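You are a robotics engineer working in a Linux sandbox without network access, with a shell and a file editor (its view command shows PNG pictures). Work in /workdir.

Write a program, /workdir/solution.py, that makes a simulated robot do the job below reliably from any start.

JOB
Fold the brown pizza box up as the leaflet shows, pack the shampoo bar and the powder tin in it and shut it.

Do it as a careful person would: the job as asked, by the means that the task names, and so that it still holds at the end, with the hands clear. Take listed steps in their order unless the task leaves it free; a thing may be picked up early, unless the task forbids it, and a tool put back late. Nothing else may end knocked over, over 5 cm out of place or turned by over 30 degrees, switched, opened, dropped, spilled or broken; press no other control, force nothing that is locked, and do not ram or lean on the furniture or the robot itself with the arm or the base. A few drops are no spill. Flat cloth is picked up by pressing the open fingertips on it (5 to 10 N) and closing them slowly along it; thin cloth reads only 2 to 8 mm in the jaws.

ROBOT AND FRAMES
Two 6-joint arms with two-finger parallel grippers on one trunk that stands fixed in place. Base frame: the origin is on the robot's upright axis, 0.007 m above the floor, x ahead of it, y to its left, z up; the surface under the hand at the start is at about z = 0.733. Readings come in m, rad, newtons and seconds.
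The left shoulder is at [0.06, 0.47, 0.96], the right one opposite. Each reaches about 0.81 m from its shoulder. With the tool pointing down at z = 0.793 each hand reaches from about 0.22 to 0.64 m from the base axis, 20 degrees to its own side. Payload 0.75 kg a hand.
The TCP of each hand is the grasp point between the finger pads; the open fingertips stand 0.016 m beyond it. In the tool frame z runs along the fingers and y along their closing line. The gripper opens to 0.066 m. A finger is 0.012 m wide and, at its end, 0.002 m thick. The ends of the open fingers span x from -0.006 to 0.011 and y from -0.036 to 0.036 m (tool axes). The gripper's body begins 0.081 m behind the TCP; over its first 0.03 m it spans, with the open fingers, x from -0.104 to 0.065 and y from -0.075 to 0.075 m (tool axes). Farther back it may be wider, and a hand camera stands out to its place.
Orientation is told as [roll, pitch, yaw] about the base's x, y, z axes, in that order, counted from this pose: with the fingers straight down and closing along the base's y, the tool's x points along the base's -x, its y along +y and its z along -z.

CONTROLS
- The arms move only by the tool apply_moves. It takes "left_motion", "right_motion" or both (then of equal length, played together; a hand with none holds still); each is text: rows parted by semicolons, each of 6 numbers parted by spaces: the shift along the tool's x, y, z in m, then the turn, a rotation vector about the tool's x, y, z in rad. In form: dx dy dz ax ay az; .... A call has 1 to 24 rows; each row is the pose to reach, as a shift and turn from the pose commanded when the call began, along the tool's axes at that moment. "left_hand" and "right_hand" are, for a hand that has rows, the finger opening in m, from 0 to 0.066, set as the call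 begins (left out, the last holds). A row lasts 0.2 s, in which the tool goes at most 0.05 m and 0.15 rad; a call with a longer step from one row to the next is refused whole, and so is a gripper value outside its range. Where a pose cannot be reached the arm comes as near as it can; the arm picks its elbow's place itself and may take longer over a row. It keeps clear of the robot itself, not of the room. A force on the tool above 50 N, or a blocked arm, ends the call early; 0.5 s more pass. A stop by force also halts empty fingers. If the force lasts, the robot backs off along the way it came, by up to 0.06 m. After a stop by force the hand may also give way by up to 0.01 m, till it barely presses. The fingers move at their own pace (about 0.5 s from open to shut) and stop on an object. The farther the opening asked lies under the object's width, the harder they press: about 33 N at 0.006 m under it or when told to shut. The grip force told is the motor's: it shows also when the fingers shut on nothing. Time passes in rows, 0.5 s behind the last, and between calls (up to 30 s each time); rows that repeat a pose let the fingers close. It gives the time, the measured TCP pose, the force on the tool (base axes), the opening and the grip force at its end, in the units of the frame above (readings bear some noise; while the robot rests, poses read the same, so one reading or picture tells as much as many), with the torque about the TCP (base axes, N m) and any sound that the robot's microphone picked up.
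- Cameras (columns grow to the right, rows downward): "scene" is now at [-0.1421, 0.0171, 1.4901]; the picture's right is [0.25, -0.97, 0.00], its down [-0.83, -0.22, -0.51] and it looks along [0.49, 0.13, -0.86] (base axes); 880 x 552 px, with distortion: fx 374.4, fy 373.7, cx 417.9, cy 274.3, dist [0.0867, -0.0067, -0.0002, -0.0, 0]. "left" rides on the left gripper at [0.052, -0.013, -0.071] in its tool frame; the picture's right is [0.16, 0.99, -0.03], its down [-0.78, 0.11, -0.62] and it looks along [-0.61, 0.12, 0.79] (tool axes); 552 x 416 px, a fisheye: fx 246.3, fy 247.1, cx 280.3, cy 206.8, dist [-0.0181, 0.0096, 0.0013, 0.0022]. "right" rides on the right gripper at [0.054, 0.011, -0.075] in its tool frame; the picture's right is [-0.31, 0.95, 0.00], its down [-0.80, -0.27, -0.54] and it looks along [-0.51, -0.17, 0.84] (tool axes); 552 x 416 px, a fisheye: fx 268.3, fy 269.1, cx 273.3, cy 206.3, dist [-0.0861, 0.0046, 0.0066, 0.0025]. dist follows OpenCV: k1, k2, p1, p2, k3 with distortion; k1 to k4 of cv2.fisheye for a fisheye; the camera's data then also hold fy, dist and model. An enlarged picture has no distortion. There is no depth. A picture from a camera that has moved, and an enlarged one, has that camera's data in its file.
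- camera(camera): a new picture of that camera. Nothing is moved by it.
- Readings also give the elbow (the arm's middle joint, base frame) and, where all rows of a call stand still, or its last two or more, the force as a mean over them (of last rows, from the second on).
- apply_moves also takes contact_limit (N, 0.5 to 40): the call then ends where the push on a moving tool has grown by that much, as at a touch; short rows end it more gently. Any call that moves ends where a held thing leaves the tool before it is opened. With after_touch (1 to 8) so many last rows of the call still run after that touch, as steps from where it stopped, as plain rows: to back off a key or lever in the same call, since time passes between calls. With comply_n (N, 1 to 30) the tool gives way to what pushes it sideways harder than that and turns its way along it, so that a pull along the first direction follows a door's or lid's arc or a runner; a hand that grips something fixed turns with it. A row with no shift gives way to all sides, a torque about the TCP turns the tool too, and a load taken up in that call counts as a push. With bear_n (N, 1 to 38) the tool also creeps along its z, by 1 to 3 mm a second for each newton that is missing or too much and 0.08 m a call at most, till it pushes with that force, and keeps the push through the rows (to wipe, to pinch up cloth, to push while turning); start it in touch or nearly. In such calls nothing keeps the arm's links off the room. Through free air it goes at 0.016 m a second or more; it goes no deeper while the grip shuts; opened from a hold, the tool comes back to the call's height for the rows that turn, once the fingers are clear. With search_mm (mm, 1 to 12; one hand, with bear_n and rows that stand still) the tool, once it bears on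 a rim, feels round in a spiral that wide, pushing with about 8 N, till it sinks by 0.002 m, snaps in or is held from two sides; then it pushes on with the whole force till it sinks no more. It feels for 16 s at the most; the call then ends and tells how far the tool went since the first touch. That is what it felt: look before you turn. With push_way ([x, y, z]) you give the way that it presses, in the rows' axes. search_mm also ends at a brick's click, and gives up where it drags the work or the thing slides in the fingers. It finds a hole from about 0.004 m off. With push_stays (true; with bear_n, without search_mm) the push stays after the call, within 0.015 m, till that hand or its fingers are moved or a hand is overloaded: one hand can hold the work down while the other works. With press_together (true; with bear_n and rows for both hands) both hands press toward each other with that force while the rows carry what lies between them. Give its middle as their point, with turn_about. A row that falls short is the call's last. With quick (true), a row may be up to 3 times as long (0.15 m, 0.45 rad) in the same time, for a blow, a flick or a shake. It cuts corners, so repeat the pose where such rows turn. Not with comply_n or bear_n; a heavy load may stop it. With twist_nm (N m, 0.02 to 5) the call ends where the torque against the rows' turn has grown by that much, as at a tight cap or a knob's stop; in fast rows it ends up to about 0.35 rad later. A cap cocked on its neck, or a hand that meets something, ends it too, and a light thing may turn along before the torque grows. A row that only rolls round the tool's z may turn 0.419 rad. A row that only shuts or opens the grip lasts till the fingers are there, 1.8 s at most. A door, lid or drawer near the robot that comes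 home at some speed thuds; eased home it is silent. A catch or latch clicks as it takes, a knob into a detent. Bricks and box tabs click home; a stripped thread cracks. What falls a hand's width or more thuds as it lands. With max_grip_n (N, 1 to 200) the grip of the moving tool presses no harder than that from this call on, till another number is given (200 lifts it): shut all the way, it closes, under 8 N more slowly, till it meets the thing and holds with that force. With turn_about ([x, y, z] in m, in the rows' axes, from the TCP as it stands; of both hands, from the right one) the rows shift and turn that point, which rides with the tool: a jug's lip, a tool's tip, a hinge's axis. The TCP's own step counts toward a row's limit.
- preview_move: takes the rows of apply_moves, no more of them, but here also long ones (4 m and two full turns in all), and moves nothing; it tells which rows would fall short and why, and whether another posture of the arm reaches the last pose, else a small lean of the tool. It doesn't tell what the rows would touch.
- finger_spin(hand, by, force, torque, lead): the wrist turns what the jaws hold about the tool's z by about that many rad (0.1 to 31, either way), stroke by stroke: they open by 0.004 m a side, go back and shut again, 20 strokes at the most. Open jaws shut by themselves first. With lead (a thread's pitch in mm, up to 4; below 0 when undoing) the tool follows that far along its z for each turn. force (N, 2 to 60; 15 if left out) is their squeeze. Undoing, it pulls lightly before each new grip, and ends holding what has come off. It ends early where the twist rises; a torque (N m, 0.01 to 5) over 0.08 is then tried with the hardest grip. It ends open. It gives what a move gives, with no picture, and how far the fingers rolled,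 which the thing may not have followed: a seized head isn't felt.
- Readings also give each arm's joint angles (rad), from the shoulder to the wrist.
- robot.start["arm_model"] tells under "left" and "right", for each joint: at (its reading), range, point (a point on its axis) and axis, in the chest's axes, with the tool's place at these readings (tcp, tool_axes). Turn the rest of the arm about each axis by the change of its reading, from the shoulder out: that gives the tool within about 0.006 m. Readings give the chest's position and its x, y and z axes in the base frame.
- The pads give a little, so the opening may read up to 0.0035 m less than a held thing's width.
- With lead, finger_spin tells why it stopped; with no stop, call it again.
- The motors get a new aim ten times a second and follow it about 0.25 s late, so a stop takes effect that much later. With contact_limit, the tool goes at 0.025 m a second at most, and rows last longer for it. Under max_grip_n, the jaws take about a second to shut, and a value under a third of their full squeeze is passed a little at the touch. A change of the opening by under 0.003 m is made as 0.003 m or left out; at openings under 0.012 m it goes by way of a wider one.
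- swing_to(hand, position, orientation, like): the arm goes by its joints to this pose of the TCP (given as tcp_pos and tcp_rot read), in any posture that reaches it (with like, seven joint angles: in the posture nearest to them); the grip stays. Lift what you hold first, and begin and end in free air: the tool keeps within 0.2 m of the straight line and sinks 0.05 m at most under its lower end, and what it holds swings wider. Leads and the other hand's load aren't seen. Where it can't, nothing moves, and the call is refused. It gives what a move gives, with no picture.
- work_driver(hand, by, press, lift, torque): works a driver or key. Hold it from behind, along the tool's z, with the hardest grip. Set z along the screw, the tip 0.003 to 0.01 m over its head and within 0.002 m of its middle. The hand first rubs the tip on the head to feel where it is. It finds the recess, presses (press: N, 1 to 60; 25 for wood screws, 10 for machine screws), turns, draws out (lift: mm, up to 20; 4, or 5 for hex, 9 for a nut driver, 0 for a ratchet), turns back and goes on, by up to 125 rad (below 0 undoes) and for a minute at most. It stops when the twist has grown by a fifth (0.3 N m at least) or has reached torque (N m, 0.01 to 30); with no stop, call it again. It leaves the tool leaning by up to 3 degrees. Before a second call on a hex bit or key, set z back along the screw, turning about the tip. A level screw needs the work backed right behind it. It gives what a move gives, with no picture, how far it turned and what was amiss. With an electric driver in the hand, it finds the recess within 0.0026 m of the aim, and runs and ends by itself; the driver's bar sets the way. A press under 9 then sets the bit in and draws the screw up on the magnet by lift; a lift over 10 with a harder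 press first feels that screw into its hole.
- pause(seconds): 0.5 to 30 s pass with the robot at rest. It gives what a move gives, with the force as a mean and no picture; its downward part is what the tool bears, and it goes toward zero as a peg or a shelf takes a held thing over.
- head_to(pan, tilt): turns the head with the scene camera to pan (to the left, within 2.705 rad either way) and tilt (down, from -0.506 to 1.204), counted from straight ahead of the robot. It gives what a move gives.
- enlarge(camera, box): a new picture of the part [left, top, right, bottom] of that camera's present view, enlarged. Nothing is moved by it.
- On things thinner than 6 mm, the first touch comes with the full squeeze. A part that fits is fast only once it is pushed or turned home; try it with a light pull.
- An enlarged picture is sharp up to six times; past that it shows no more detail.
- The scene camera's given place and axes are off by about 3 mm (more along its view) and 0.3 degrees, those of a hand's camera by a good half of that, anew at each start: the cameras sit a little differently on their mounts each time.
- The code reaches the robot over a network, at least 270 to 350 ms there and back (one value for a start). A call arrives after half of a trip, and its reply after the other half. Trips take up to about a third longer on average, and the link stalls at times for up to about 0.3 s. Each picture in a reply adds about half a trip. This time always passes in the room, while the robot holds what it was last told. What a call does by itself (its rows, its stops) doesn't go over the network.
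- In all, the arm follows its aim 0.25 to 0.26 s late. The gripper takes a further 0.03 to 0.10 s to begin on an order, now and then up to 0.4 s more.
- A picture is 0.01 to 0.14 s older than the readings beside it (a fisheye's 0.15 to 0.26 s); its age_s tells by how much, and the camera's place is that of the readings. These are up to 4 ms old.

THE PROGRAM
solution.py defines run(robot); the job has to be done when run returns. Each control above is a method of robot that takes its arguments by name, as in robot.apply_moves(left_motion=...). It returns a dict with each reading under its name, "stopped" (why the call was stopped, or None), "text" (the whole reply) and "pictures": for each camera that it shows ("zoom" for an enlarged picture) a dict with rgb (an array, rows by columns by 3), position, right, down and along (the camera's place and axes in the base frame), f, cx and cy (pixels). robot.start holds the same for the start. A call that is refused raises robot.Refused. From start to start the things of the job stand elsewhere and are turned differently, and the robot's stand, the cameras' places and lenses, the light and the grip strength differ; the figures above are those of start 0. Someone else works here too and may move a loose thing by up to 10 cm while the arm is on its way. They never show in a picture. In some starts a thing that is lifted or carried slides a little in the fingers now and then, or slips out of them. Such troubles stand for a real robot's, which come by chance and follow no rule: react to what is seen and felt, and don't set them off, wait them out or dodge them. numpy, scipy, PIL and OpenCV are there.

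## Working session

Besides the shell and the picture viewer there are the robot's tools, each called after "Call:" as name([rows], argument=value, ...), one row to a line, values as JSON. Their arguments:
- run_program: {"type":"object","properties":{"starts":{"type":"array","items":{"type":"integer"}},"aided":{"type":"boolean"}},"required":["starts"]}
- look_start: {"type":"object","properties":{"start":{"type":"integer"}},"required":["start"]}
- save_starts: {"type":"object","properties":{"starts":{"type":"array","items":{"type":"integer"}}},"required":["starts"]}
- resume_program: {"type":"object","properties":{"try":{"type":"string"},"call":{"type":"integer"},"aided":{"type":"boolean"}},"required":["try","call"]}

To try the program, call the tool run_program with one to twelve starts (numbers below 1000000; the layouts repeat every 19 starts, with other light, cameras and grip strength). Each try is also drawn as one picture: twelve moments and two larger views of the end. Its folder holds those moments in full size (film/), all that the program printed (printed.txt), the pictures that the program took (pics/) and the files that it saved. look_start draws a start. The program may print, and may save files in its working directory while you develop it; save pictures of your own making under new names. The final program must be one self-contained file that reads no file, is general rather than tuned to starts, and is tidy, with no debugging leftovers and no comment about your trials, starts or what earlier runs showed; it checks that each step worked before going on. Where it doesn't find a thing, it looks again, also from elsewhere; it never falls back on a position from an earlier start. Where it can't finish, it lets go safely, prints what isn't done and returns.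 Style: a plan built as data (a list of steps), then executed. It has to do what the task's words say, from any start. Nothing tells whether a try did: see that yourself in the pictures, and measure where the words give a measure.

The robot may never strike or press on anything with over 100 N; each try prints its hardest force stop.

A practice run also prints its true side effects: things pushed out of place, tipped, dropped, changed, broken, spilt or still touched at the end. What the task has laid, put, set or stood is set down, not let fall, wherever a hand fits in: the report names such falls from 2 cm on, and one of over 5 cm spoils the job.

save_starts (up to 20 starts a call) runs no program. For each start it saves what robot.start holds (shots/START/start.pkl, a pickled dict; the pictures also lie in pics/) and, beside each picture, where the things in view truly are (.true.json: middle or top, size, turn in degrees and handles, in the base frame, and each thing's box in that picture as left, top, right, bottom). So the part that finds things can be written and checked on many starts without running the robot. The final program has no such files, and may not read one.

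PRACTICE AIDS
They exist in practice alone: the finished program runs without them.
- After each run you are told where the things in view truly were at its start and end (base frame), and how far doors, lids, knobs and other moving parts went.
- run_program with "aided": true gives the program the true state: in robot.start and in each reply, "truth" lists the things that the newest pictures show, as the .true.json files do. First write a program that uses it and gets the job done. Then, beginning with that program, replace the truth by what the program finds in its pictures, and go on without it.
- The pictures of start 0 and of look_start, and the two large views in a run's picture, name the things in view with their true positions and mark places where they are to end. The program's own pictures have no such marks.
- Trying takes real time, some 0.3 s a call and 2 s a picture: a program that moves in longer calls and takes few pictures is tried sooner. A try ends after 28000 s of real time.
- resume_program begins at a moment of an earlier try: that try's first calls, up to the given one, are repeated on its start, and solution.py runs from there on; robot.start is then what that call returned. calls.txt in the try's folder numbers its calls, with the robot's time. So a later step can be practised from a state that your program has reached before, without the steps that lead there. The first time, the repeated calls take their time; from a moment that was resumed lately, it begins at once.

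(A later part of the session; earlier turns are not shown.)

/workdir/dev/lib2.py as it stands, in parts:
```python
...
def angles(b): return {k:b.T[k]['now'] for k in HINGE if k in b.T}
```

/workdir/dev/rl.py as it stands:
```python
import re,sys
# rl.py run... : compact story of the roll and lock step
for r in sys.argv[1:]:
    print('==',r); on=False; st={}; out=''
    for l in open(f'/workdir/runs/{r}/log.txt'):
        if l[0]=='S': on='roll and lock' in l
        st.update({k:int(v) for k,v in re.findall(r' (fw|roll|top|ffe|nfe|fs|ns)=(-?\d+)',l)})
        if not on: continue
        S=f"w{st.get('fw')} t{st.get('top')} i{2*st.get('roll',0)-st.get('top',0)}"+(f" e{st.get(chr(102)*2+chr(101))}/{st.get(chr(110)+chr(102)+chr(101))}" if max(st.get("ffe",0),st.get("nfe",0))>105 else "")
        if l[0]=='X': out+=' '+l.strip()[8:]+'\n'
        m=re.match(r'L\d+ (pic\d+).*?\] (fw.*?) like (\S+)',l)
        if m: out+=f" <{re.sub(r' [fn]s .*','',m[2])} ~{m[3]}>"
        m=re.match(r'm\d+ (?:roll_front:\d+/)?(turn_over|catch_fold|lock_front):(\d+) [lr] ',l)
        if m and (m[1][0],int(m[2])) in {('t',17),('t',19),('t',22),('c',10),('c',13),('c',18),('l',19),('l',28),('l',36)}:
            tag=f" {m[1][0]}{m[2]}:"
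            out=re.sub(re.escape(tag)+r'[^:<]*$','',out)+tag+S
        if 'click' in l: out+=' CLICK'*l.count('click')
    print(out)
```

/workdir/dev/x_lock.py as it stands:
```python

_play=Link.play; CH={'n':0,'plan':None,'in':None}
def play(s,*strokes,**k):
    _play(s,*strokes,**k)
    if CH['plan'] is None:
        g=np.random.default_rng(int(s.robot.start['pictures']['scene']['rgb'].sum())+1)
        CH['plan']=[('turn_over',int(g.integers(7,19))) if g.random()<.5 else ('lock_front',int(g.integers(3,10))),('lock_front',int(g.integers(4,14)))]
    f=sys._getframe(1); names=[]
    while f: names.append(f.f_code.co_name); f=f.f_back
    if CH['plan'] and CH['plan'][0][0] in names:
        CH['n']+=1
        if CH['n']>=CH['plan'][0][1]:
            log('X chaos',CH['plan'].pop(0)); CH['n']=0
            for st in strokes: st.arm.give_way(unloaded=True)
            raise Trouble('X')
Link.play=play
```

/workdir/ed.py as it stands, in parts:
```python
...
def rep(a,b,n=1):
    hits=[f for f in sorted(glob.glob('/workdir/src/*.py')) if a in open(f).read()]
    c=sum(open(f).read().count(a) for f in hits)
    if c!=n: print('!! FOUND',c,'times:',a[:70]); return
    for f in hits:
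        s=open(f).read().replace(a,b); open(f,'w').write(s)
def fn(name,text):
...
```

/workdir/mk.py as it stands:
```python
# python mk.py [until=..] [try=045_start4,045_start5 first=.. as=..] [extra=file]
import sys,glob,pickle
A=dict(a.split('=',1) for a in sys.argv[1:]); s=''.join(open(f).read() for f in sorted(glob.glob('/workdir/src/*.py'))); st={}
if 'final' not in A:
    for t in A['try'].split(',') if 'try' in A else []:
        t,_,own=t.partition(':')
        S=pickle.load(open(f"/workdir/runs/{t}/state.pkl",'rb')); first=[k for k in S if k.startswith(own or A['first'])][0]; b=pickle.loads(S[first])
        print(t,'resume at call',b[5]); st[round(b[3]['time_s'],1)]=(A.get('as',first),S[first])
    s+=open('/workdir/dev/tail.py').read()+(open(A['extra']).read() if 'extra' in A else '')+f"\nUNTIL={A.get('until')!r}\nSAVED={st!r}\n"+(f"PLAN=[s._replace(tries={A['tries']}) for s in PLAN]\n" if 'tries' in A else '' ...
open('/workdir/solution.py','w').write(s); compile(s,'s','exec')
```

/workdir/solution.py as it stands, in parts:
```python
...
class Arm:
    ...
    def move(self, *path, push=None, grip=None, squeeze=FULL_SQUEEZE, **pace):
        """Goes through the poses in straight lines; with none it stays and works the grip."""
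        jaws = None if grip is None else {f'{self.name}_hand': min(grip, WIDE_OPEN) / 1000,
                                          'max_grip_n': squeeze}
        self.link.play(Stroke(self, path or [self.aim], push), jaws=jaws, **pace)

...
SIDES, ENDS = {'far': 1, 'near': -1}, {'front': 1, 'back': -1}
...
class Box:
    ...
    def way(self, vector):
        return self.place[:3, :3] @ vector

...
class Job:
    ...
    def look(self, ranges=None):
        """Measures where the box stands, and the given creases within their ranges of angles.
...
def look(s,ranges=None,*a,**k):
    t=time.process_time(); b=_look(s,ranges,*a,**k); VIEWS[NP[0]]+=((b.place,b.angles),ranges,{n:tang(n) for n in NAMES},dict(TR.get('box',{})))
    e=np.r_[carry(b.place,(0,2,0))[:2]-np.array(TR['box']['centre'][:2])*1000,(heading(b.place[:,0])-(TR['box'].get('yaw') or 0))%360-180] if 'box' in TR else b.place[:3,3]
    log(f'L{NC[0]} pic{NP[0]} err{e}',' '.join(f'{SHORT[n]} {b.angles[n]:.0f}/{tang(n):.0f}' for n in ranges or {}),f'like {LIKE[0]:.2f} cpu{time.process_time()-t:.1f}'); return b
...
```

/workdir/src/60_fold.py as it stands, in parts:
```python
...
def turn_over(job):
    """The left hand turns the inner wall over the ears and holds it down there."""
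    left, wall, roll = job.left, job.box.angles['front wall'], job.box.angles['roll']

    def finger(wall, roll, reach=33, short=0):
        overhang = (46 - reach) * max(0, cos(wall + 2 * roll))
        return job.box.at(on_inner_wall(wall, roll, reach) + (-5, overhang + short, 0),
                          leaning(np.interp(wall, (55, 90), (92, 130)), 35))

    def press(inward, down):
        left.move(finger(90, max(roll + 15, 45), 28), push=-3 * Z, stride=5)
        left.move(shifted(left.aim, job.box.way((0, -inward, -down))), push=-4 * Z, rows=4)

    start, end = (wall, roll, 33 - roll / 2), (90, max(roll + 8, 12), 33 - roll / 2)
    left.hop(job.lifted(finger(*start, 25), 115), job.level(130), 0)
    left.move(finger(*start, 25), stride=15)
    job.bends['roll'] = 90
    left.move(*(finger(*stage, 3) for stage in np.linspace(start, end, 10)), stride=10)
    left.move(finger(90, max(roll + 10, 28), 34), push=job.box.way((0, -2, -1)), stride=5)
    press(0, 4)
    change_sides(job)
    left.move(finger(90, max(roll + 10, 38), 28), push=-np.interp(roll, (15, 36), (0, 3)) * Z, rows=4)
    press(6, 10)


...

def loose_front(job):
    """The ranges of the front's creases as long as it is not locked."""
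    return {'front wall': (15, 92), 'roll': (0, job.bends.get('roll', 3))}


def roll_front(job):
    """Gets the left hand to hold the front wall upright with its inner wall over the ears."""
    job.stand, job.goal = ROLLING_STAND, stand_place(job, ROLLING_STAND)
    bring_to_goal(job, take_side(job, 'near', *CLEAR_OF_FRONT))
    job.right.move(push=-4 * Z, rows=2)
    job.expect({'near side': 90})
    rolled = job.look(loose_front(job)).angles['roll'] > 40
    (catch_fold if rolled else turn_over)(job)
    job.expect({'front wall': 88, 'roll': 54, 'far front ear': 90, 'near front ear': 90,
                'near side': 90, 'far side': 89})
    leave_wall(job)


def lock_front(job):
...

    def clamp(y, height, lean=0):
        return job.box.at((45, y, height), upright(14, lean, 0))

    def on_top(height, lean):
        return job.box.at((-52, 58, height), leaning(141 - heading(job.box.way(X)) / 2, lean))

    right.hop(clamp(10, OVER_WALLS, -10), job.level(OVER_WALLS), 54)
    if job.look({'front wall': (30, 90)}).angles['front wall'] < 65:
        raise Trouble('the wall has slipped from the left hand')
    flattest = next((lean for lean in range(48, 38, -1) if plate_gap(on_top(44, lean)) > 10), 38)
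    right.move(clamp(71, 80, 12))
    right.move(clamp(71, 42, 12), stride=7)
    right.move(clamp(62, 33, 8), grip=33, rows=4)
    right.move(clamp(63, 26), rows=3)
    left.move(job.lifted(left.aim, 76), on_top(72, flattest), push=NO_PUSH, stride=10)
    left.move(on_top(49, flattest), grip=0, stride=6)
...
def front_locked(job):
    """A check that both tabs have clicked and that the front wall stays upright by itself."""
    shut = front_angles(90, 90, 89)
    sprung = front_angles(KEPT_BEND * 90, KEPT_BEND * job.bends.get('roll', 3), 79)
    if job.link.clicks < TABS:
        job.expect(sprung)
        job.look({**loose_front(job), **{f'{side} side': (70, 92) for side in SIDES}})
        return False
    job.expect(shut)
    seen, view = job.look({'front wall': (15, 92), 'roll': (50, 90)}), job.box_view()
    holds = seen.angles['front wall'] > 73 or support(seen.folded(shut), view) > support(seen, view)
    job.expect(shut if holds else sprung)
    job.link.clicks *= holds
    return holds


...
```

Call:
run_program(starts=[115,132,135,125,136,133], aided=true)

```text
start 115: the program ran to its end; ended at 1306 s after 696 calls; force stops 0; side effects: none; picture: runs/111_start115/film.png
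truly, at the start (base frame, m): brown pizza box middle [0.339, -0.315, 0.747], turned 152.0 degrees; shampoo bar middle [0.501, -0.033, 0.759], turned 137.0 degrees; brown pizza box inside top [0.338, -0.317, 0.749], turned 152.0 degrees; powder tin middle [0.408, -0.048, 0.759], turned 92.0 degrees; brown pizza box back wall middle [0.292, -0.404, 0.747], turned to -0.0 degrees (shut 90.0, open 0.0); brown pizza box right back ear middle [0.199, -0.355, 0.747], turned to 0.0 degrees (shut 90.0, open 0.0); brown pizza box left back ear middle [0.386, -0.453, 0.747], turned to 0.0 degrees (shut 90.0, open 0.0); brown pizza box right side middle [0.246, -0.266, 0.747], turned to -0.0 degrees (shut 90.0, open 0.0); brown pizza box left side middle [0.433, -0.364, 0.747], turned to -0.0 degrees (shut 90.0, open 0.0); brown pizza box lid middle [0.248, -0.489, 0.747], turned to 0.0 degrees (shut 90.0, open 0.0); brown pizza box front wall middle [0.386, -0.226, 0.747], turned to -0.0 degrees (shut 90.0, open 0.0); brown pizza box right lid wing middle [0.162, -0.447, 0.747], turned to 0.0 degrees (shut 90.0, open 0.0); brown pizza box left lid wing middle [0.331, -0.536, 0.747], turned to 0.0 degrees (shut 90.0, open 0.0); brown pizza box wall top middle [0.399, -0.202, 0.747], turned to -0.0 degrees (shut 90.0, open 0.0); brown pizza box right front ear middle [0.293, -0.175, 0.747], turned to -0.0 degrees (shut 90.0, open 0.0); brown pizza box left front ear middle [0.48, -0.273, 0.747], turned to -0.0 degrees (shut 90.0, open 0.0)
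truly, at the end (base frame, m): brown pizza box middle [0.377, -0.206, 0.747], turned 166.0 degrees; shampoo bar middle [0.502, -0.032, 0.759], turned 137.0 degrees; brown pizza box inside top [0.377, -0.208, 0.749], turned 166.0 degrees; powder tin middle [0.408, -0.047, 0.759], turned 92.0 degrees; brown pizza box lid flap middle [0.309, -0.485, 0.747], turned to 0.1 degrees (shut 90.0, open 0.0); brown pizza box lid middle [0.33, -0.397, 0.747], turned to 0.0 degrees (shut 90.0, open 0.0); brown pizza box right lid wing middle [0.237, -0.377, 0.747], turned to 0.2 degrees (shut 90.0, open 0.0); brown pizza box left lid wing middle [0.422, -0.423, 0.748], turned to 0.3 degrees (shut 90.0, open 0.0); brown pizza box left back ear middle [0.417, -0.302, 0.776], turned to 68.2 degrees (shut 90.0, open 0.0); brown pizza box right back ear middle [0.299, -0.268, 0.777], turned to 79.0 degrees (shut 90.0, open 0.0); brown pizza box back wall middle [0.353, -0.304, 0.747], turned to -0.0 degrees (shut 90.0, open 0.0); brown pizza box right side middle [0.293, -0.186, 0.771], turned to 77.3 degrees (shut 90.0, open 0.0); brown pizza box left side middle [0.461, -0.227, 0.771], turned to 78.7 degrees (shut 90.0, open 0.0); leaflet middle [0.645, -0.35, 0.879], turned -111.0 degrees
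truly, parts that move: brown pizza box back wall turns from 90 (shut) to 0 (open) degrees: -0 at the start, -2.8 to 0.7 on the way, -0 at the end; brown pizza box right back ear turns from 90 (shut) to 0 (open) degrees: 0 at the start, -11.7 to 153.1 on the way, 79 at the end; brown pizza box left back ear turns from 90 (shut) to 0 (open) degrees: 0 at the start, -15.1 to 155.2 on the way, 68.2 at the end; brown pizza box right side turns from 90 (shut) to 0 (open) degrees: -0 at the start, -0 to 140.1 on the way, 77.3 at the end; brown pizza box left side turns from 90 (shut) to 0 (open) degrees: -0 at the start, -0 to 141.8 on the way, 78.7 at the end; brown pizza box lid turns from 90 (shut) to 0 (open) degrees: 0 at the start, -0.1 to 0.7 on the way, 0 at the end; brown pizza box front wall turns from 90 (shut) to 0 (open) degrees: -0 at the start, -2.2 to 90.6 on the way, 51.9 at the end; brown pizza box right lid wing turns from 90 (shut) to 0 (open) degrees: 0 at the start, 0 to 0.2 on the way, 0.2 at the end
Trying to roll and lock the front wall: X.
Trying to roll and lock the front wall: the wall has slipped from the left hand.
Trying to roll and lock the front wall: the wall has slipped from the left hand.
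Trying to roll and lock the front wall: X.
Trying to roll and lock the front wall: the wall has slipped from the left hand.
Trying to roll and lock the front wall: the wall has slipped from the left hand.
Trying to roll and lock the front wall: the wall has slipped from the left hand.
Not done: roll and lock the front wall; raise the back wall; see that the front wall holds; fold the near wing; fold the far wing; crease the far wing; crease the near wing; raise the back wall anew; see that the front wall holds; fold the flap; see that the front wall holds; pack the bar; pack the tin; crease the lid; shut the lid.

start 132: the program ran to its end; ended at 1265 s after 638 calls; force stops 0; side effects: none; picture: runs/111_start132/film.png
truly, at the start (base frame, m): brown pizza box middle [0.345, -0.057, 0.734], turned -154.0 degrees; shampoo bar middle [0.299, 0.353, 0.747], turned -17.0 degrees; brown pizza box inside top [0.346, -0.059, 0.736], turned -154.0 degrees; powder tin middle [0.415, 0.307, 0.747], turned 126.0 degrees; brown pizza box right side middle [0.25, -0.103, 0.734], turned to -0.0 degrees (shut 90.0, open 0.0); brown pizza box front wall middle [0.301, 0.034, 0.734], turned to -0.0 degrees (shut 90.0, open 0.0); brown pizza box right front ear middle [0.206, -0.011, 0.734], turned to -0.0 degrees (shut 90.0, open 0.0); brown pizza box wall top middle [0.289, 0.058, 0.734], turned to -0.0 degrees (shut 90.0, open 0.0); goods tray middle [0.35, 0.326, 0.739], turned -100.0 degrees; brown pizza box inner wall middle [0.278, 0.083, 0.734], turned to 0.0 degrees (shut 90.0, open 0.0); brown pizza box back wall middle [0.389, -0.148, 0.734], turned to -0.0 degrees (shut 90.0, open 0.0); brown pizza box right back ear middle [0.294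, -0.193, 0.734], turned to 0.0 degrees (shut 90.0, open 0.0); brown pizza box left side middle [0.44, -0.011, 0.734], turned to -0.0 degrees (shut 90.0, open 0.0); brown pizza box left front ear middle [0.395, 0.081, 0.734], turned to -0.0 degrees (shut 90.0, open 0.0); brown pizza box left back ear middle [0.484, -0.101, 0.734], turned to 0.0 degrees (shut 90.0, open 0.0); brown pizza box lid middle [0.431, -0.234, 0.734], turned to 0.0 degrees (shut 90.0, open 0.0)
truly, at the end (base frame, m): brown pizza box middle [0.377, -0.194, 0.734], turned -177.0 degrees; shampoo bar middle [0.299, 0.353, 0.747], turned -17.0 degrees; brown pizza box inside top [0.377, -0.196, 0.736], turned -177.0 degrees; powder tin middle [0.415, 0.307, 0.747], turned 126.0 degrees; brown pizza box lid flap middle [0.394, -0.481, 0.734], turned to 0.0 degrees (shut 90.0, open 0.0); brown pizza box right lid wing middle [0.294, -0.398, 0.734], turned to 0.2 degrees (shut 90.0, open 0.0); laundry tub middle [0.483, 0.549, 0.774], turned -77.0 degrees; brown pizza box lid middle [0.389, -0.39, 0.734], turned to 0.0 degrees (shut 90.0, open 0.0); checked towel middle [0.5, 0.581, 0.764], its own corners [[0.415, 0.548, 0.737], [0.496, 0.474, 0.749], [0.605, 0.696, 0.824], [0.437, 0.527, 0.798]], 17% lying open; goods tray middle [0.35, 0.326, 0.739], turned -100.0 degrees; brown pizza box right back ear middle [0.327, -0.277, 0.758], turned to 75.4 degrees (shut 90.0, open 0.0); brown pizza box left lid wing middle [0.484, -0.387, 0.734], turned to 0.1 degrees (shut 90.0, open 0.0); brown pizza box back wall middle [0.383, -0.294, 0.734], turned to -0.0 degrees (shut 90.0, open 0.0); brown pizza box left back ear middle [0.437, -0.268, 0.758], turned to 80.2 degrees (shut 90.0, open 0.0);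 brown pizza box right side middle [0.296, -0.199, 0.758], turned to 89.8 degrees (shut 90.0, open 0.0); brown pizza box left side middle [0.459, -0.189, 0.758], turned to 89.8 degrees (shut 90.0, open 0.0)
truly, parts that move: brown pizza box right side turns from 90 (shut) to 0 (open) degrees: -0 at the start, -0 to 140.5 on the way, 89.8 at the end; brown pizza box front wall turns from 90 (shut) to 0 (open) degrees: -0 at the start, -2.9 to 90.8 on the way, 89.4 at the end; brown pizza box right front ear turns from 90 (shut) to 0 (open) degrees: -0 at the start, -12.1 to 148.5 on the way, 89.6 at the end; brown pizza box wall top turns from 90 (shut) to 0 (open) degrees: -0 at the start, -0 to 97.4 on the way, 94.9 at the end; brown pizza box inner wall turns from 90 (shut) to 0 (open) degrees: 0 at the start, 0 to 109.1 on the way, 84.2 at the end; brown pizza box back wall turns from 90 (shut) to 0 (open) degrees: -0 at the start, -2.4 to 0.7 on the way, -0 at the end; brown pizza box right back ear turns from 90 (shut) to 0 (open) degrees: 0 at the start, -12.1 to 153.7 on the way, 75.4 at the end; brown pizza box left side turns from 90 (shut) to 0 (open) degrees: -0 at the start, -0 to 141.9 on the way, 89.8 at the end
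Trying to roll and lock the front wall: X.
Trying to roll and lock the front wall: X.
Trying to roll and lock the front wall: the right hand did not get where it was sent.
Trying to roll and lock the front wall: the wall has slipped from the left hand.

start 135: the program ran to its end; ended at 1202 s after 611 calls; force stops 0; side effects: none; picture: runs/111_start135/film.png
truly, at the start (base frame, m): brown pizza box middle [0.41, -0.067, 0.741], turned 177.0 degrees; shampoo bar middle [0.423, 0.24, 0.754], turned 81.0 degrees; brown pizza box inside top [0.41, -0.069, 0.742], turned 177.0 degrees; powder tin middle [0.528, 0.192, 0.752], turned -56.0 degrees; goods tray middle [0.478, 0.224, 0.745], turned -106.0 degrees; brown pizza box right back ear middle [0.299, -0.161, 0.741], turned to 0.0 degrees (shut 90.0, open 0.0); brown pizza box right side middle [0.304, -0.061, 0.741], turned to -0.0 degrees (shut 90.0, open 0.0); brown pizza box back wall middle [0.404, -0.167, 0.741], turned to -0.0 degrees (shut 90.0, open 0.0); brown pizza box right lid wing middle [0.304, -0.26, 0.741], turned to 0.0 degrees (shut 90.0, open 0.0); brown pizza box lid middle [0.399, -0.263, 0.741], turned to 0.0 degrees (shut 90.0, open 0.0); laundry tub middle [0.564, 0.444, 0.783], turned -90.0 degrees; brown pizza box right front ear middle [0.31, 0.041, 0.741], turned to -0.0 degrees (shut 90.0, open 0.0); brown pizza box front wall middle [0.416, 0.034, 0.741], turned to -0.0 degrees (shut 90.0, open 0.0); brown pizza box inner wall middle [0.419, 0.088, 0.741], turned to 0.0 degrees (shut 90.0, open 0.0); brown pizza box left back ear middle [0.51, -0.173, 0.741], turned to 0.0 degrees (shut 90.0, open 0.0); brown pizza box left side middle [0.515,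 -0.073, 0.741], turned to -0.0 degrees (shut 90.0, open 0.0)
truly, at the end (base frame, m): brown pizza box middle [0.375, -0.188, 0.741], turned -180.0 degrees; shampoo bar middle [0.423, 0.24, 0.754], turned 81.0 degrees; brown pizza box inside top [0.375, -0.19, 0.742], turned -180.0 degrees; powder tin middle [0.528, 0.192, 0.752], turned -56.0 degrees; brown pizza box lid flap middle [0.375, -0.475, 0.741], turned to 0.2 degrees (shut 90.0, open 0.0); brown pizza box right lid wing middle [0.28, -0.387, 0.741], turned to 0.2 degrees (shut 90.0, open 0.0); brown pizza box lid middle [0.375, -0.384, 0.741], turned to 0.0 degrees (shut 90.0, open 0.0); brown pizza box left lid wing middle [0.47, -0.387, 0.741], turned to 0.7 degrees (shut 90.0, open 0.0); brown pizza box right back ear middle [0.32, -0.266, 0.765], turned to 79.3 degrees (shut 90.0, open 0.0); brown pizza box back wall middle [0.375, -0.289, 0.741], turned to -0.0 degrees (shut 90.0, open 0.0); brown pizza box left back ear middle [0.43, -0.266, 0.765], turned to 79.7 degrees (shut 90.0, open 0.0); laundry tub middle [0.564, 0.444, 0.783], turned -90.0 degrees; checked towel middle [0.588, 0.465, 0.766], its own corners [[0.5, 0.453, 0.744], [0.562, 0.376, 0.755], [0.712, 0.522, 0.809], [0.506, 0.431, 0.802]], 18% lying open; brown pizza box right side middle [0.293, -0.188, 0.765], turned to 89.5 degrees (shut 90.0, open 0.0); teal t-shirt middle [0.558, -0.74, 0.775], its own corners (two of the hem, then the upper outer ends) [[0.572, -0.822, 0.745], [0.554, -0.753, 0.745], [0.662, -0.693, 0.744], [0.484, -0.797, 0.744]], the middle of its top edge [0.583, -0.662, 0.749], 19% lying open; goods tray middle [0.478, 0.224, 0.745], turned -106.0 degrees
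truly, parts that move: brown pizza box right back ear turns from 90 (shut) to 0 (open) degrees: 0 at the start, -9.4 to 153.4 on the way, 79.3 at the end; brown pizza box right side turns from 90 (shut) to 0 (open) degrees: -0 at the start, -0 to 139.6 on the way, 89.5 at the end; brown pizza box back wall turns from 90 (shut) to 0 (open) degrees: -0 at the start, -2.9 to 1.3 on the way, -0 at the end; brown pizza box right lid wing turns from 90 (shut) to 0 (open) degrees: 0 at the start, 0 to 0.3 on the way, 0.2 at the end; brown pizza box lid turns from 90 (shut) to 0 (open) degrees: 0 at the start, -0.2 to 0.8 on the way, 0 at the end; brown pizza box right front ear turns from 90 (shut) to 0 (open) degrees: -0 at the start, -9.4 to 150.6 on the way, 89.6 at the end; brown pizza box front wall turns from 90 (shut) to 0 (open) degrees: -0 at the start, -1.5 to 90.9 on the way, 89.4 at the end; brown pizza box inner wall turns from 90 (shut) to 0 (open) degrees: 0 at the start, -13.1 to 109.7 on the way, 86.2 at the end
Trying to roll and lock the front wall: X.
Trying to roll and lock the front wall: the fold is not between the fingers.
Trying to roll and lock the front wall: X.
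Trying to roll and lock the front wall: the left hand did not get where it was sent.
Trying to roll and lock the front wall: the left hand did not get where it was sent.

start 125: the program ran to its end; ended at 980 s after 505 calls; force stops 0; side effects: none; picture: runs/111_start125/film.png
truly, at the start (base frame, m): brown pizza box middle [0.347, -0.2, 0.75], turned -172.0 degrees; shampoo bar middle [0.338, 0.121, 0.763], turned -148.0 degrees; brown pizza box inside top [0.347, -0.202, 0.752], turned -172.0 degrees; powder tin middle [0.41, 0.182, 0.763], turned 169.0 degrees; brown pizza box front wall middle [0.333, -0.1, 0.75], turned to -0.0 degrees (shut 90.0, open 0.0); brown pizza box wall top middle [0.329, -0.073, 0.75], turned to -0.0 degrees (shut 90.0, open 0.0); brown pizza box right side middle [0.242, -0.215, 0.75], turned to -0.0 degrees (shut 90.0, open 0.0); brown pizza box right front ear middle [0.228, -0.113, 0.75], turned to -0.0 degrees (shut 90.0, open 0.0); brown pizza box inner wall middle [0.325, -0.046, 0.75], turned to 0.0 degrees (shut 90.0, open 0.0); goods tray middle [0.375, 0.136, 0.754], turned -56.0 degrees; brown pizza box left side middle [0.452, -0.185, 0.75], turned to -0.0 degrees (shut 90.0, open 0.0); brown pizza box left front ear middle [0.437, -0.084, 0.75], turned to -0.0 degrees (shut 90.0, open 0.0); brown pizza box back wall middle [0.361, -0.3, 0.75], turned to -0.0 degrees (shut 90.0, open 0.0); brown pizza box right back ear middle [0.257, -0.314, 0.75], turned to 0.0 degrees (shut 90.0, open 0.0); brown pizza box left back ear middle [0.465, -0.285, 0.75], turned to 0.0 degrees (shut 90.0, open 0.0); leaflet middle [0.618, -0.114, 0.882], turned -85.0 degrees
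truly, at the end (base frame, m): brown pizza box middle [0.371, -0.193, 0.75], turned -180.0 degrees; shampoo bar middle [0.338, 0.121, 0.763], turned -148.0 degrees; brown pizza box inside top [0.371, -0.195, 0.752], turned -180.0 degrees; powder tin middle [0.41, 0.182, 0.763], turned 169.0 degrees; brown pizza box lid flap middle [0.372, -0.48, 0.75], turned to 0.1 degrees (shut 90.0, open 0.0); brown pizza box right lid wing middle [0.276, -0.393, 0.75], turned to 0.3 degrees (shut 90.0, open 0.0); brown pizza box lid middle [0.372, -0.389, 0.75], turned to 0.0 degrees (shut 90.0, open 0.0); brown pizza box right back ear middle [0.316, -0.271, 0.775], turned to 79.8 degrees (shut 90.0, open 0.0); brown pizza box left lid wing middle [0.467, -0.392, 0.75], turned to 0.2 degrees (shut 90.0, open 0.0); brown pizza box back wall middle [0.371, -0.294, 0.75], turned to -0.0 degrees (shut 90.0, open 0.0); brown pizza box left back ear middle [0.426, -0.27, 0.775], turned to 80.4 degrees (shut 90.0, open 0.0); laundry tub middle [0.544, 0.37, 0.795], turned -86.0 degrees; checked towel middle [0.565, 0.395, 0.776], its own corners [[0.47, 0.371, 0.754], [0.548, 0.296, 0.762], [0.689, 0.479, 0.786], [0.507, 0.347, 0.811]], 20% lying open; brown pizza box right side middle [0.289, -0.193, 0.775], turned to 89.7 degrees (shut 90.0, open 0.0); brown pizza box left side middle [0.452, -0.193, 0.775], turned to 89.7 degrees (shut 90.0, open 0.0)
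truly, parts that move: brown pizza box front wall turns from 90 (shut) to 0 (open) degrees: -0 at the start, -2.5 to 90.9 on the way, 89.4 at the end; brown pizza box wall top turns from 90 (shut) to 0 (open) degrees: -0 at the start, -0.1 to 97.4 on the way, 94.1 at the end; brown pizza box right side turns from 90 (shut) to 0 (open) degrees: -0 at the start, -0 to 140.8 on the way, 89.7 at the end; brown pizza box right front ear turns from 90 (shut) to 0 (open) degrees: -0 at the start, -12.7 to 151.4 on the way, 89.6 at the end; brown pizza box inner wall turns from 90 (shut) to 0 (open) degrees: 0 at the start, 0 to 106.8 on the way, 85 at the end; brown pizza box left side turns from 90 (shut) to 0 (open) degrees: -0 at the start, -0 to 139.4 on the way, 89.7 at the end; brown pizza box left front ear turns from 90 (shut) to 0 (open) degrees: -0 at the start, -13.6 to 152.8 on the way, 89.6 at the end; brown pizza box back wall turns from 90 (shut) to 0 (open) degrees: -0 at the start, -1.1 to 0.6 on the way, -0 at the end
Trying to roll and lock the front wall: X.
Trying to roll and lock the front wall: X.

start 136: the program ran to its end; ended at 996 s after 505 calls; force stops 0; side effects: none; picture: runs/111_start136/film.png
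truly, at the start (base frame, m): brown pizza box middle [0.338, -0.251, 0.735], turned 169.0 degrees; shampoo bar middle [0.469, 0.029, 0.747], turned -21.0 degrees; brown pizza box inside top [0.338, -0.253, 0.736], turned 169.0 degrees; powder tin middle [0.381, -0.008, 0.746], turned -105.0 degrees; goods tray middle [0.431, 0.026, 0.739], turned 106.0 degrees; brown pizza box inner wall middle [0.368, -0.099, 0.735], turned to 0.0 degrees (shut 90.0, open 0.0); leaflet middle [0.622, -0.367, 0.866], turned -82.0 degrees; brown pizza box left lid wing middle [0.394, -0.465, 0.735], turned to 0.0 degrees (shut 90.0, open 0.0); brown pizza box left back ear middle [0.423, -0.37, 0.735], turned to 0.0 degrees (shut 90.0, open 0.0); brown pizza box wall top middle [0.363, -0.126, 0.735], turned to -0.0 degrees (shut 90.0, open 0.0); brown pizza box lid middle [0.301, -0.444, 0.735], turned to 0.0 degrees (shut 90.0, open 0.0); brown pizza box back wall middle [0.319, -0.35, 0.735], turned to -0.0 degrees (shut 90.0, open 0.0); brown pizza box front wall middle [0.358, -0.152, 0.735], turned to -0.0 degrees (shut 90.0, open 0.0); brown pizza box right front ear middle [0.255, -0.131, 0.735], turned to -0.0 degrees (shut 90.0, open 0.0); brown pizza box left side middle [0.442, -0.272, 0.735], turned to -0.0 degrees (shut 90.0, open 0.0); brown pizza box lid flap middle [0.283, -0.533, 0.735], turned to 0.0 degrees (shut 90.0, open 0.0)
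truly, at the end (base frame, m): brown pizza box middle [0.355, -0.188, 0.735], turned 179.0 degrees; shampoo bar middle [0.469, 0.029, 0.747], turned -21.0 degrees; brown pizza box inside top [0.355, -0.189, 0.736], turned 179.0 degrees; powder tin middle [0.381, -0.008, 0.746], turned -105.0 degrees; brown pizza box lid flap middle [0.347, -0.475, 0.735], turned to 0.2 degrees (shut 90.0, open 0.0); brown pizza box right lid wing middle [0.254, -0.384, 0.735], turned to 0.2 degrees (shut 90.0, open 0.0); brown pizza box lid middle [0.35, -0.384, 0.735], turned to 0.0 degrees (shut 90.0, open 0.0); brown pizza box left lid wing middle [0.445, -0.389, 0.735], turned to 0.5 degrees (shut 90.0, open 0.0); brown pizza box right back ear middle [0.298, -0.264, 0.759], turned to 79.7 degrees (shut 90.0, open 0.0); brown pizza box back wall middle [0.352, -0.288, 0.735], turned to -0.0 degrees (shut 90.0, open 0.0); brown pizza box left back ear middle [0.408, -0.267, 0.759], turned to 80.7 degrees (shut 90.0, open 0.0); leaflet middle [0.622, -0.367, 0.866], turned -82.0 degrees; brown pizza box right side middle [0.273, -0.186, 0.759], turned to 89.7 degrees (shut 90.0, open 0.0); brown pizza box left side middle [0.436, -0.19, 0.759], turned to 89.7 degrees (shut 90.0, open 0.0); checked towel middle [0.585, 0.288, 0.763], its own corners [[0.5, 0.272, 0.738], [0.553, 0.192, 0.755], [0.714, 0.371, 0.819], [0.537, 0.242, 0.776]], 17% lying open; laundry tub middle [0.561, 0.265, 0.774], turned -91.0 degrees
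truly, parts that move: brown pizza box inner wall turns from 90 (shut) to 0 (open) degrees: 0 at the start, 0 to 108 on the way, 84.9 at the end; brown pizza box left lid wing turns from 90 (shut) to 0 (open) degrees: 0 at the start, 0 to 0.5 on the way, 0.5 at the end; brown pizza box left back ear turns from 90 (shut) to 0 (open) degrees: 0 at the start, -22 to 155 on the way, 80.7 at the end; brown pizza box wall top turns from 90 (shut) to 0 (open) degrees: -0 at the start, -0 to 97.7 on the way, 94.3 at the end; brown pizza box lid turns from 90 (shut) to 0 (open) degrees: 0 at the start, -0.1 to 0.9 on the way, 0 at the end; brown pizza box back wall turns from 90 (shut) to 0 (open) degrees: -0 at the start, -1.9 to 0.4 on the way, -0 at the end; brown pizza box front wall turns from 90 (shut) to 0 (open) degrees: -0 at the start, -1.5 to 90.9 on the way, 89.4 at the end; brown pizza box right front ear turns from 90 (shut) to 0 (open) degrees: -0 at the start, -10.4 to 149.4 on the way, 89.6 at the end
Trying to roll and lock the front wall: X.
Trying to roll and lock the front wall: X.

start 133: the program ran to its end; ended at 1022 s after 529 calls; force stops 0; side effects: none; picture: runs/111_start133/film.png
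truly, at the start (base frame, m): brown pizza box middle [0.433, -0.114, 0.735], turned 138.0 degrees; shampoo bar middle [0.553, 0.135, 0.748], turned -179.0 degrees; brown pizza box inside top [0.432, -0.115, 0.736], turned 138.0 degrees; powder tin middle [0.465, 0.15, 0.747], turned 108.0 degrees; brown pizza box back wall middle [0.366, -0.189, 0.735], turned to -0.0 degrees (shut 90.0, open 0.0); brown pizza box lid middle [0.303, -0.261, 0.735], turned to 0.0 degrees (shut 90.0, open 0.0); brown pizza box left back ear middle [0.445, -0.258, 0.735], turned to 0.0 degrees (shut 90.0, open 0.0); brown pizza box right back ear middle [0.287, -0.119, 0.735], turned to 0.0 degrees (shut 90.0, open 0.0); brown pizza box left lid wing middle [0.372, -0.326, 0.735], turned to 0.0 degrees (shut 90.0, open 0.0); brown pizza box right lid wing middle [0.229, -0.2, 0.735], turned to 0.0 degrees (shut 90.0, open 0.0); brown pizza box left side middle [0.512, -0.184, 0.735], turned to -0.0 degrees (shut 90.0, open 0.0); brown pizza box right side middle [0.354, -0.043, 0.735], turned to -0.0 degrees (shut 90.0, open 0.0); brown pizza box lid flap middle [0.242, -0.329, 0.735], turned to 0.0 degrees (shut 90.0, open 0.0); brown pizza box front wall middle [0.5, -0.038, 0.735], turned to -0.0 degrees (shut 90.0, open 0.0); brown pizza box left front ear middle [0.58, -0.107, 0.735], turned to -0.0 degrees (shut 90.0, open 0.0); brown pizza box wall top middle [0.518, -0.018, 0.735], turned to -0.0 degrees (shut 90.0, open 0.0)
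truly, at the end (base frame, m): brown pizza box middle [0.365, -0.191, 0.735], turned 176.0 degrees; shampoo bar middle [0.553, 0.135, 0.748], turned -179.0 degrees; brown pizza box inside top [0.365, -0.193, 0.736], turned 176.0 degrees; powder tin middle [0.465, 0.15, 0.747], turned 108.0 degrees; brown pizza box lid flap middle [0.343, -0.477, 0.735], turned to 0.1 degrees (shut 90.0, open 0.0); brown pizza box right lid wing middle [0.255, -0.383, 0.735], turned to 0.4 degrees (shut 90.0, open 0.0); brown pizza box lid middle [0.35, -0.387, 0.735], turned to 0.0 degrees (shut 90.0, open 0.0); brown pizza box left lid wing middle [0.445, -0.397, 0.735], turned to 0.2 degrees (shut 90.0, open 0.0); brown pizza box right back ear middle [0.304, -0.265, 0.759], turned to 79.8 degrees (shut 90.0, open 0.0); brown pizza box back wall middle [0.357, -0.292, 0.735], turned to -0.0 degrees (shut 90.0, open 0.0); brown pizza box left back ear middle [0.414, -0.273, 0.759], turned to 80.6 degrees (shut 90.0, open 0.0); brown pizza box right side middle [0.283, -0.185, 0.759], turned to 89.4 degrees (shut 90.0, open 0.0); brown pizza box left side middle [0.446, -0.197, 0.759], turned to 89.4 degrees (shut 90.0, open 0.0)
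truly, parts that move: brown pizza box back wall turns from 90 (shut) to 0 (open) degrees: -0 at the start, -2.6 to 1.1 on the way, -0 at the end; brown pizza box lid turns from 90 (shut) to 0 (open) degrees: 0 at the start, -0.2 to 1.4 on the way, 0 at the end; brown pizza box left back ear turns from 90 (shut) to 0 (open) degrees: 0 at the start, -35.5 to 155 on the way, 80.6 at the end; brown pizza box right back ear turns from 90 (shut) to 0 (open) degrees: 0 at the start, -16.3 to 153.8 on the way, 79.8 at the end; brown pizza box left lid wing turns from 90 (shut) to 0 (open) degrees: 0 at the start, 0 to 0.2 on the way, 0.2 at the end; brown pizza box right lid wing turns from 90 (shut) to 0 (open) degrees: 0 at the start, 0 to 0.4 on the way, 0.4 at the end; brown pizza box left side turns from 90 (shut) to 0 (open) degrees: -0 at the start, -0 to 149.1 on the way, 89.4 at the end; brown pizza box right side turns from 90 (shut) to 0 (open) degrees: -0 at the start, -0 to 140.6 on the way, 89.4 at the end
Trying to roll and lock the front wall: X.
Trying to roll and lock the front wall: X.
```

```bash
cd /workdir && cp dev/final_093.py solution.py; python dev/rl.py 111_start115 111_start132 111_start135; grep -h MOVED runs/111_*/log.txt | cut -c1-60,150-260; sed -n '/^S.*roll and lock/,$p' runs/111_start115/log.txt | grep "turn_over:\(1[6-9]\|2[0-2]\) l\|turn_over.*fw=" | sed 's/ r\[[^]]*\]//; s/roll_front:7.turn_over//; s/ box.*//' | sed -n 7,22p | cut -c1-120
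```

```text
== 111_start115
 <fw 37/38 roll 0/1 ~0.93> t17:w90 t8 i8 t19:w85 t75 i13 t22:w83 t93 i13 <fw 86/84 ~0.96> l19:w85 t90 i28 ('lock_front', 5)
 <fw 53/50 roll 34/32 ~0.92> <fw 50/48 roll 34/32 ~0.94> t17:w80 t64 i12 t19:w78 t89 i19 t22:w83 t88 i26 <fw 42/51 ~0.79> <fw 53/51 roll 34/33 ~0.91> <fw 51/49 roll 34/33 ~0.94> t17:w81 t66 i12 t19:w79 t88 i20 t22:w82 t87 i27 <fw 46/51 ~0.80> <fw 54/51 roll 34/33 ~0.91> <fw 51/50 roll 34/33 ~0.95> t17:w81 t63 i11 t19:w80 t89 i21 t22:w83 t88 i26 ('lock_front', 5)
 <fw 54/52 roll 34/33 ~0.91> <fw 52/50 roll 34/33 ~0.95> t17:w80 t65 i13 t19:w79 t88 i20 t22:w83 t89 i23 <fw 64/81 ~0.88> <fw 54/52 roll 34/33 ~0.91> <fw 51/50 roll 34/33 ~0.95> t17:w81 t64 i12 t19:w80 t89 i19 t22:w84 t89 i25 <fw 43/52 ~0.76> <fw 55/52 roll 34/33 ~0.90> <fw 52/51 roll 35/33 ~0.93> t17:w81 t62 i12 t19:w78 t88 i20 t22:w82 t88 i24 <fw 63/80 ~0.88>
== 111_start132
 <fw 38/41 roll 3/1 ~0.94> t17:w91 t9 i7 t19:w85 t80 i14 t22:w88 t97 i9 ('turn_over', 17)
 <fw 51/51 roll 33/29 ~0.85> <fw 49/50 roll 34/29 ~0.93> t17:w85 t65 i1 t19:w80 t95 i7 t22:w82 t93 i15 <fw 79/83 ~0.95> l19:w84 t89 i27 ('lock_front', 8)
 <fw 51/51 roll 39/36 ~0.96> <fw 51/50 roll 38/36 ~0.84> t17:w79 t65 i15 t19:w80 t85 i27 t22:w60 t88 i26 <fw 67/60 ~0.94> l19:w63 t84 i30 <fw 54/52 roll 37/36 ~0.94> <fw 51/50 roll 39/36 ~0.82> t17:w82 t64 i14 t19:w80 t85 i29 t22:w34 t85 i23 <fw 36/35 ~0.80> <fw 44/43 roll 39/36 ~0.92> <fw 43/43 roll 40/36 ~0.95> c10:w87 t53 i15 c13:w79 t76 i20 c18:w80 t88 i24 <fw 79/80 ~0.93> l19:w82 t80 i40 l28:w90 t71 i109 CLICK CLICK <fw 89/89 roll 94/90 ~0.94>
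== 111_start135
 <fw 27/30 roll 4/1 ~0.83> t17:w91 t8 i8 t19:w86 t78 i12 t22:w90 t92 i12 <fw 91/87 ~0.93> ('lock_front', 4)
 <fw 50/51 roll 34/30 ~0.93> <fw 32/32 roll 91/29 ~0.85> c10:w84 t48 i2 c13:w74 t57 i1 <fw 50/51 roll 33/29 ~0.93> <fw 42/40 roll 32/29 ~0.84> t17:w84 t65 i1 t19:w81 t88 i6 t22:w89 t96 i10 <fw 89/88 ~0.93> l19:w89 t97 i15 ('lock_front', 5)
 <fw 50/51 roll 35/30 ~0.93> <fw 32/33 roll 92/30 ~0.86> c10:w86 t48 i2 c13:w91 t39 i-11 <fw 51/52 roll 33/28 ~0.93> <fw 28/28 roll 91/28 ~0.85> c10:w88 t45 i-1 c13:w90 t32 i-8 <fw 51/52 roll 31/26 ~0.93> <fw 23/26 roll 31/26 ~0.86> t17:w85 t64 i0 t19:w81 t90 i6 t22:w89 t90 i6 <fw 88/88 ~0.93> l19:w89 t94 i14 l28:w90 t70 i110 CLICK CLICK <fw 91/89 roll 89/90 ~0.91>
m396 :21 l [-49.1 47 59.7] e[5.9 1.4 -3.4] w0.0 F[2 -6 -3] ns=86 nfe=88 roll=42 top=78
m397 :22 l [-49.1 45.3 52.9] e[5.9 1.5 -2.9] w0.0 F[-3 10 4] ns=88 roll=48 top=89
m398 :22 l [-48.7 39.4 46.6] e[6.3 1.6 0.8] w0.0 F[-4 15 9] ns=90 nfe=91 fw=83 roll=53 top=93
m432 :17 l [-51.3 58 61 ] e[3.7 -1.3 3.2] w0.0 F[-3 11 3] fs=77 ffe=97 nfe=89 fw=80 roll=38 top=64
m433 :18 l [-52.1 35.7 59.4] e[2.9 -2.2 2.1] w0.0 F[-2 15 4] fs=81 ffe=113 fw=90
m434 :19 l [-52.8 39.8 54.9] e[2.2 -3.7 3.1] w0.0 F[4 -14 2] fs=85 ffe=106 fw=83 roll=47 top=77
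m435 :19 l [-52.6 43.2 47.9] e[2.4 -0.3 0.2] w0.0 F[0 1 7] fs=91 ffe=98 fw=78 roll=54 top=89
m444 :21 l [-51.8 46.2 50.3] e[3.2 2.2 -6.7] w0.0 F[2 -7 -2] roll=53 top=87
m445 :22 l [-51.7 44 49.6] e[3.3 0.5 -2.1] w0.0 F[-2 7 4]
m446 :22 l [-56.6 34.6 41.5] e[-1.6 -2.9 -0.2] w0.0 F[-3 10 6] ffe=91 fw=83 roll=57 top=88
m479 :17 l [-52.1 58.2 60 ] e[2.9 -1 2.2] w0.0 F[-4 13 4] ffe=99 nfe=89 fw=81 roll=39 top=66
m480 :18 l [-53.1 36.3 59.1] e[1.9 -1.7 2 ] w0.0 F[-3 15 3] fs=81 ffe=114 fw=90
m481 :19 l [-53.8 41.6 55.2] e[1.2 -1.9 3.6] w0.0 F[3 -14 2] fs=85 ffe=106 fw=83 roll=47 top=77
m482 :19 l [-53.6 44.2 48 ] e[1.4 0.7 0.3] w0.0 F[-2 6 7] fs=91 ffe=100 fw=79 roll=54 top=88
m491 :21 l [-53.2 47.6 49.2] e[1.8 3.6 -7.8] w0.0 F[4 -14 -2]
m492 :22 l [-53.3 46 48.2] e[1.7 2.4 -3.4] w0.0 F[-1 4 5] nfe=91
```

```bash
cd /workdir && cat > e45.py <<'EOF'
import sys; sys.path.insert(0,'/workdir')
from ed import *
rep("""    left.move(finger(90, max(roll + 10, 28), 34), push=job.box.way((0, -2, -1)), stride=5)
""","""    left.move(finger(90, max(roll + 10, 28), 34 - roll / 3), push=job.box.way((0, -2, -1)), stride=5)
""")
rep("angles['front wall'] < 65:","angles['front wall'] < 58:")
fn('loose_front','')
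rep("rolled = job.look(loose_front(job)).angles['roll'] > 40","rolled = job.look({'front wall': (15, 92)}).angles['roll'] > 37")
rep("""        job.look({**loose_front(job), **{f'{side} side': (70, 92) for side in SIDES}})
""","""        job.look({'front wall': (15, 92), 'roll': (0, job.bends.get('roll', 3)),
                  **{f'{side} side': (70, 92) for side in SIDES}})
""")
EOF
python e45.py; sed -n '/^def catch_fold/,/^def lock_front/p' src/60_fold.py | tail -22; python mk.py "until=raise the back wall" extra=dev/x_lock.py try=111_start115,111_start132,111_start135 "first=roll and"; sed -i "s/int(s.robot.start\['pictures'\]\['scene'\]\['rgb'\].sum())+1/int(s.robot.start['time_s']*10)/" solution.py
```

```text
    left.move(saddle(87, 26, 44), push=-3 * Z, stride=5)
    if left.opening > 52:
        raise Trouble('the fold is not between the fingers')
    change_sides(job)
    left.move(saddle(78, 36, 44), push=NO_PUSH, rows=4)
    left.move(saddle(90, 30, 44), saddle(90, 18, 44), push=-4 * Z, stride=4)


def roll_front(job):
    """Gets the left hand to hold the front wall upright with its inner wall over the ears."""
    job.stand, job.goal = ROLLING_STAND, stand_place(job, ROLLING_STAND)
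    bring_to_goal(job, take_side(job, 'near', *CLEAR_OF_FRONT))
    job.right.move(push=-4 * Z, rows=2)
    job.expect({'near side': 90})
    rolled = job.look({'front wall': (15, 92)}).angles['roll'] > 37
    (catch_fold if rolled else turn_over)(job)
    job.expect({'front wall': 88, 'roll': 54, 'far front ear': 90, 'near front ear': 90,
                'near side': 90, 'far side': 89})
    leave_wall(job)


def lock_front(job):
111_start115 resume at call 372
111_start132 resume at call 388
111_start135 resume at call 374
```

```bash
cd /workdir && sed "s/CH={'n':0,'plan':None/CH={'n':0,'plan':[('lock_front',5),('lock_front',8)]/" dev/x_lock.py > dev/x_lock2.py && python mk.py "until=raise the back wall" extra=dev/x_lock2.py try=111_start115,111_start132,111_start135 "first=roll and"
```

```text
111_start115 resume at call 372
111_start132 resume at call 388
111_start135 resume at call 374
```

Call:
resume_program(try="111_start115", call=372, aided=true)

```text
start 115: the program ran to its end; ended at 1181 s after 250 calls; force stops 0; side effects: none; picture: runs/112_start115/film.png
truly, at the start (base frame, m): brown pizza box middle [0.339, -0.315, 0.747], turned 152.0 degrees; shampoo bar middle [0.501, -0.033, 0.759], turned 137.0 degrees; brown pizza box inside top [0.338, -0.317, 0.749], turned 152.0 degrees; powder tin middle [0.408, -0.048, 0.759], turned 92.0 degrees; brown pizza box back wall middle [0.292, -0.404, 0.747], turned to -0.0 degrees (shut 90.0, open 0.0); brown pizza box right back ear middle [0.199, -0.355, 0.747], turned to 0.0 degrees (shut 90.0, open 0.0); brown pizza box left back ear middle [0.386, -0.453, 0.747], turned to 0.0 degrees (shut 90.0, open 0.0); brown pizza box right side middle [0.246, -0.266,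 0.747], turned to -0.0 degrees (shut 90.0, open 0.0); brown pizza box left side middle [0.433, -0.364, 0.747], turned to -0.0 degrees (shut 90.0, open 0.0); brown pizza box lid middle [0.248, -0.489, 0.747], turned to 0.0 degrees (shut 90.0, open 0.0); brown pizza box front wall middle [0.386, -0.226, 0.747], turned to -0.0 degrees (shut 90.0, open 0.0); brown pizza box right lid wing middle [0.162, -0.447, 0.747], turned to 0.0 degrees (shut 90.0, open 0.0); brown pizza box left lid wing middle [0.331, -0.536, 0.747], turned to 0.0 degrees (shut 90.0, open 0.0); brown pizza box wall top middle [0.399, -0.202, 0.747], turned to -0.0 degrees (shut 90.0, open 0.0); brown pizza box right front ear middle [0.293, -0.175, 0.747], turned to -0.0 degrees (shut 90.0, open 0.0); brown pizza box left front ear middle [0.48, -0.273, 0.747], turned to -0.0 degrees (shut 90.0, open 0.0)
truly, at the end (base frame, m): brown pizza box middle [0.364, -0.218, 0.747], turned 167.0 degrees; shampoo bar middle [0.501, -0.033, 0.759], turned 137.0 degrees; brown pizza box inside top [0.364, -0.22, 0.749], turned 167.0 degrees; powder tin middle [0.408, -0.048, 0.759], turned 92.0 degrees; brown pizza box lid flap middle [0.298, -0.497, 0.747], turned to 0.2 degrees (shut 90.0, open 0.0); brown pizza box lid middle [0.319, -0.409, 0.747], turned to 0.0 degrees (shut 90.0, open 0.0); brown pizza box left lid wing middle [0.411, -0.434, 0.748], turned to 0.3 degrees (shut 90.0, open 0.0); brown pizza box right lid wing middle [0.225, -0.39, 0.747], turned to 0.2 degrees (shut 90.0, open 0.0); brown pizza box left back ear middle [0.4, -0.309, 0.771], turned to 75.5 degrees (shut 90.0, open 0.0); brown pizza box right back ear middle [0.293, -0.281, 0.771], turned to 79.0 degrees (shut 90.0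, open 0.0); brown pizza box back wall middle [0.341, -0.316, 0.747], turned to -0.0 degrees (shut 90.0, open 0.0); brown pizza box left side middle [0.444, -0.237, 0.772], turned to 89.7 degrees (shut 90.0, open 0.0); brown pizza box right side middle [0.285, -0.199, 0.772], turned to 89.7 degrees (shut 90.0, open 0.0); leaflet middle [0.645, -0.35, 0.879], turned -111.0 degrees; brown pizza box wall top middle [0.381, -0.146, 0.795], turned to 94.4 degrees (shut 90.0, open 0.0); brown pizza box inner wall middle [0.38, -0.15, 0.771], turned to 84.7 degrees (shut 90.0, open 0.0)
truly, parts that move: brown pizza box back wall turns from 90 (shut) to 0 (open) degrees: -0 at the start, -2.8 to 0.6 on the way, -0 at the end; brown pizza box right back ear turns from 90 (shut) to 0 (open) degrees: 0 at the start, -11.7 to 153.1 on the way, 79 at the end; brown pizza box left back ear turns from 90 (shut) to 0 (open) degrees: 0 at the start, -15.1 to 155.2 on the way, 75.5 at the end; brown pizza box right side turns from 90 (shut) to 0 (open) degrees: -0 at the start, -0 to 140.1 on the way, 89.7 at the end; brown pizza box left side turns from 90 (shut) to 0 (open) degrees: -0 at the start, -0 to 141.8 on the way, 89.7 at the end; brown pizza box lid turns from 90 (shut) to 0 (open) degrees: 0 at the start, -0.1 to 0.7 on the way, 0 at the end; brown pizza box front wall turns from 90 (shut) to 0 (open) degrees: -0 at the start, -2.2 to 90.6 on the way, 89.4 at the end; brown pizza box right lid wing turns from 90 (shut) to 0 (open) degrees: 0 at the start, 0 to 0.2 on the way, 0.2 at the end
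Trying to roll and lock the front wall: X.
Trying to roll and lock the front wall: the wall has slipped from the left hand.
Trying to roll and lock the front wall: X.
Trying to roll and lock the front wall: the fold is not between the fingers.
Trying to roll and lock the front wall: the fold is not between the fingers.
```

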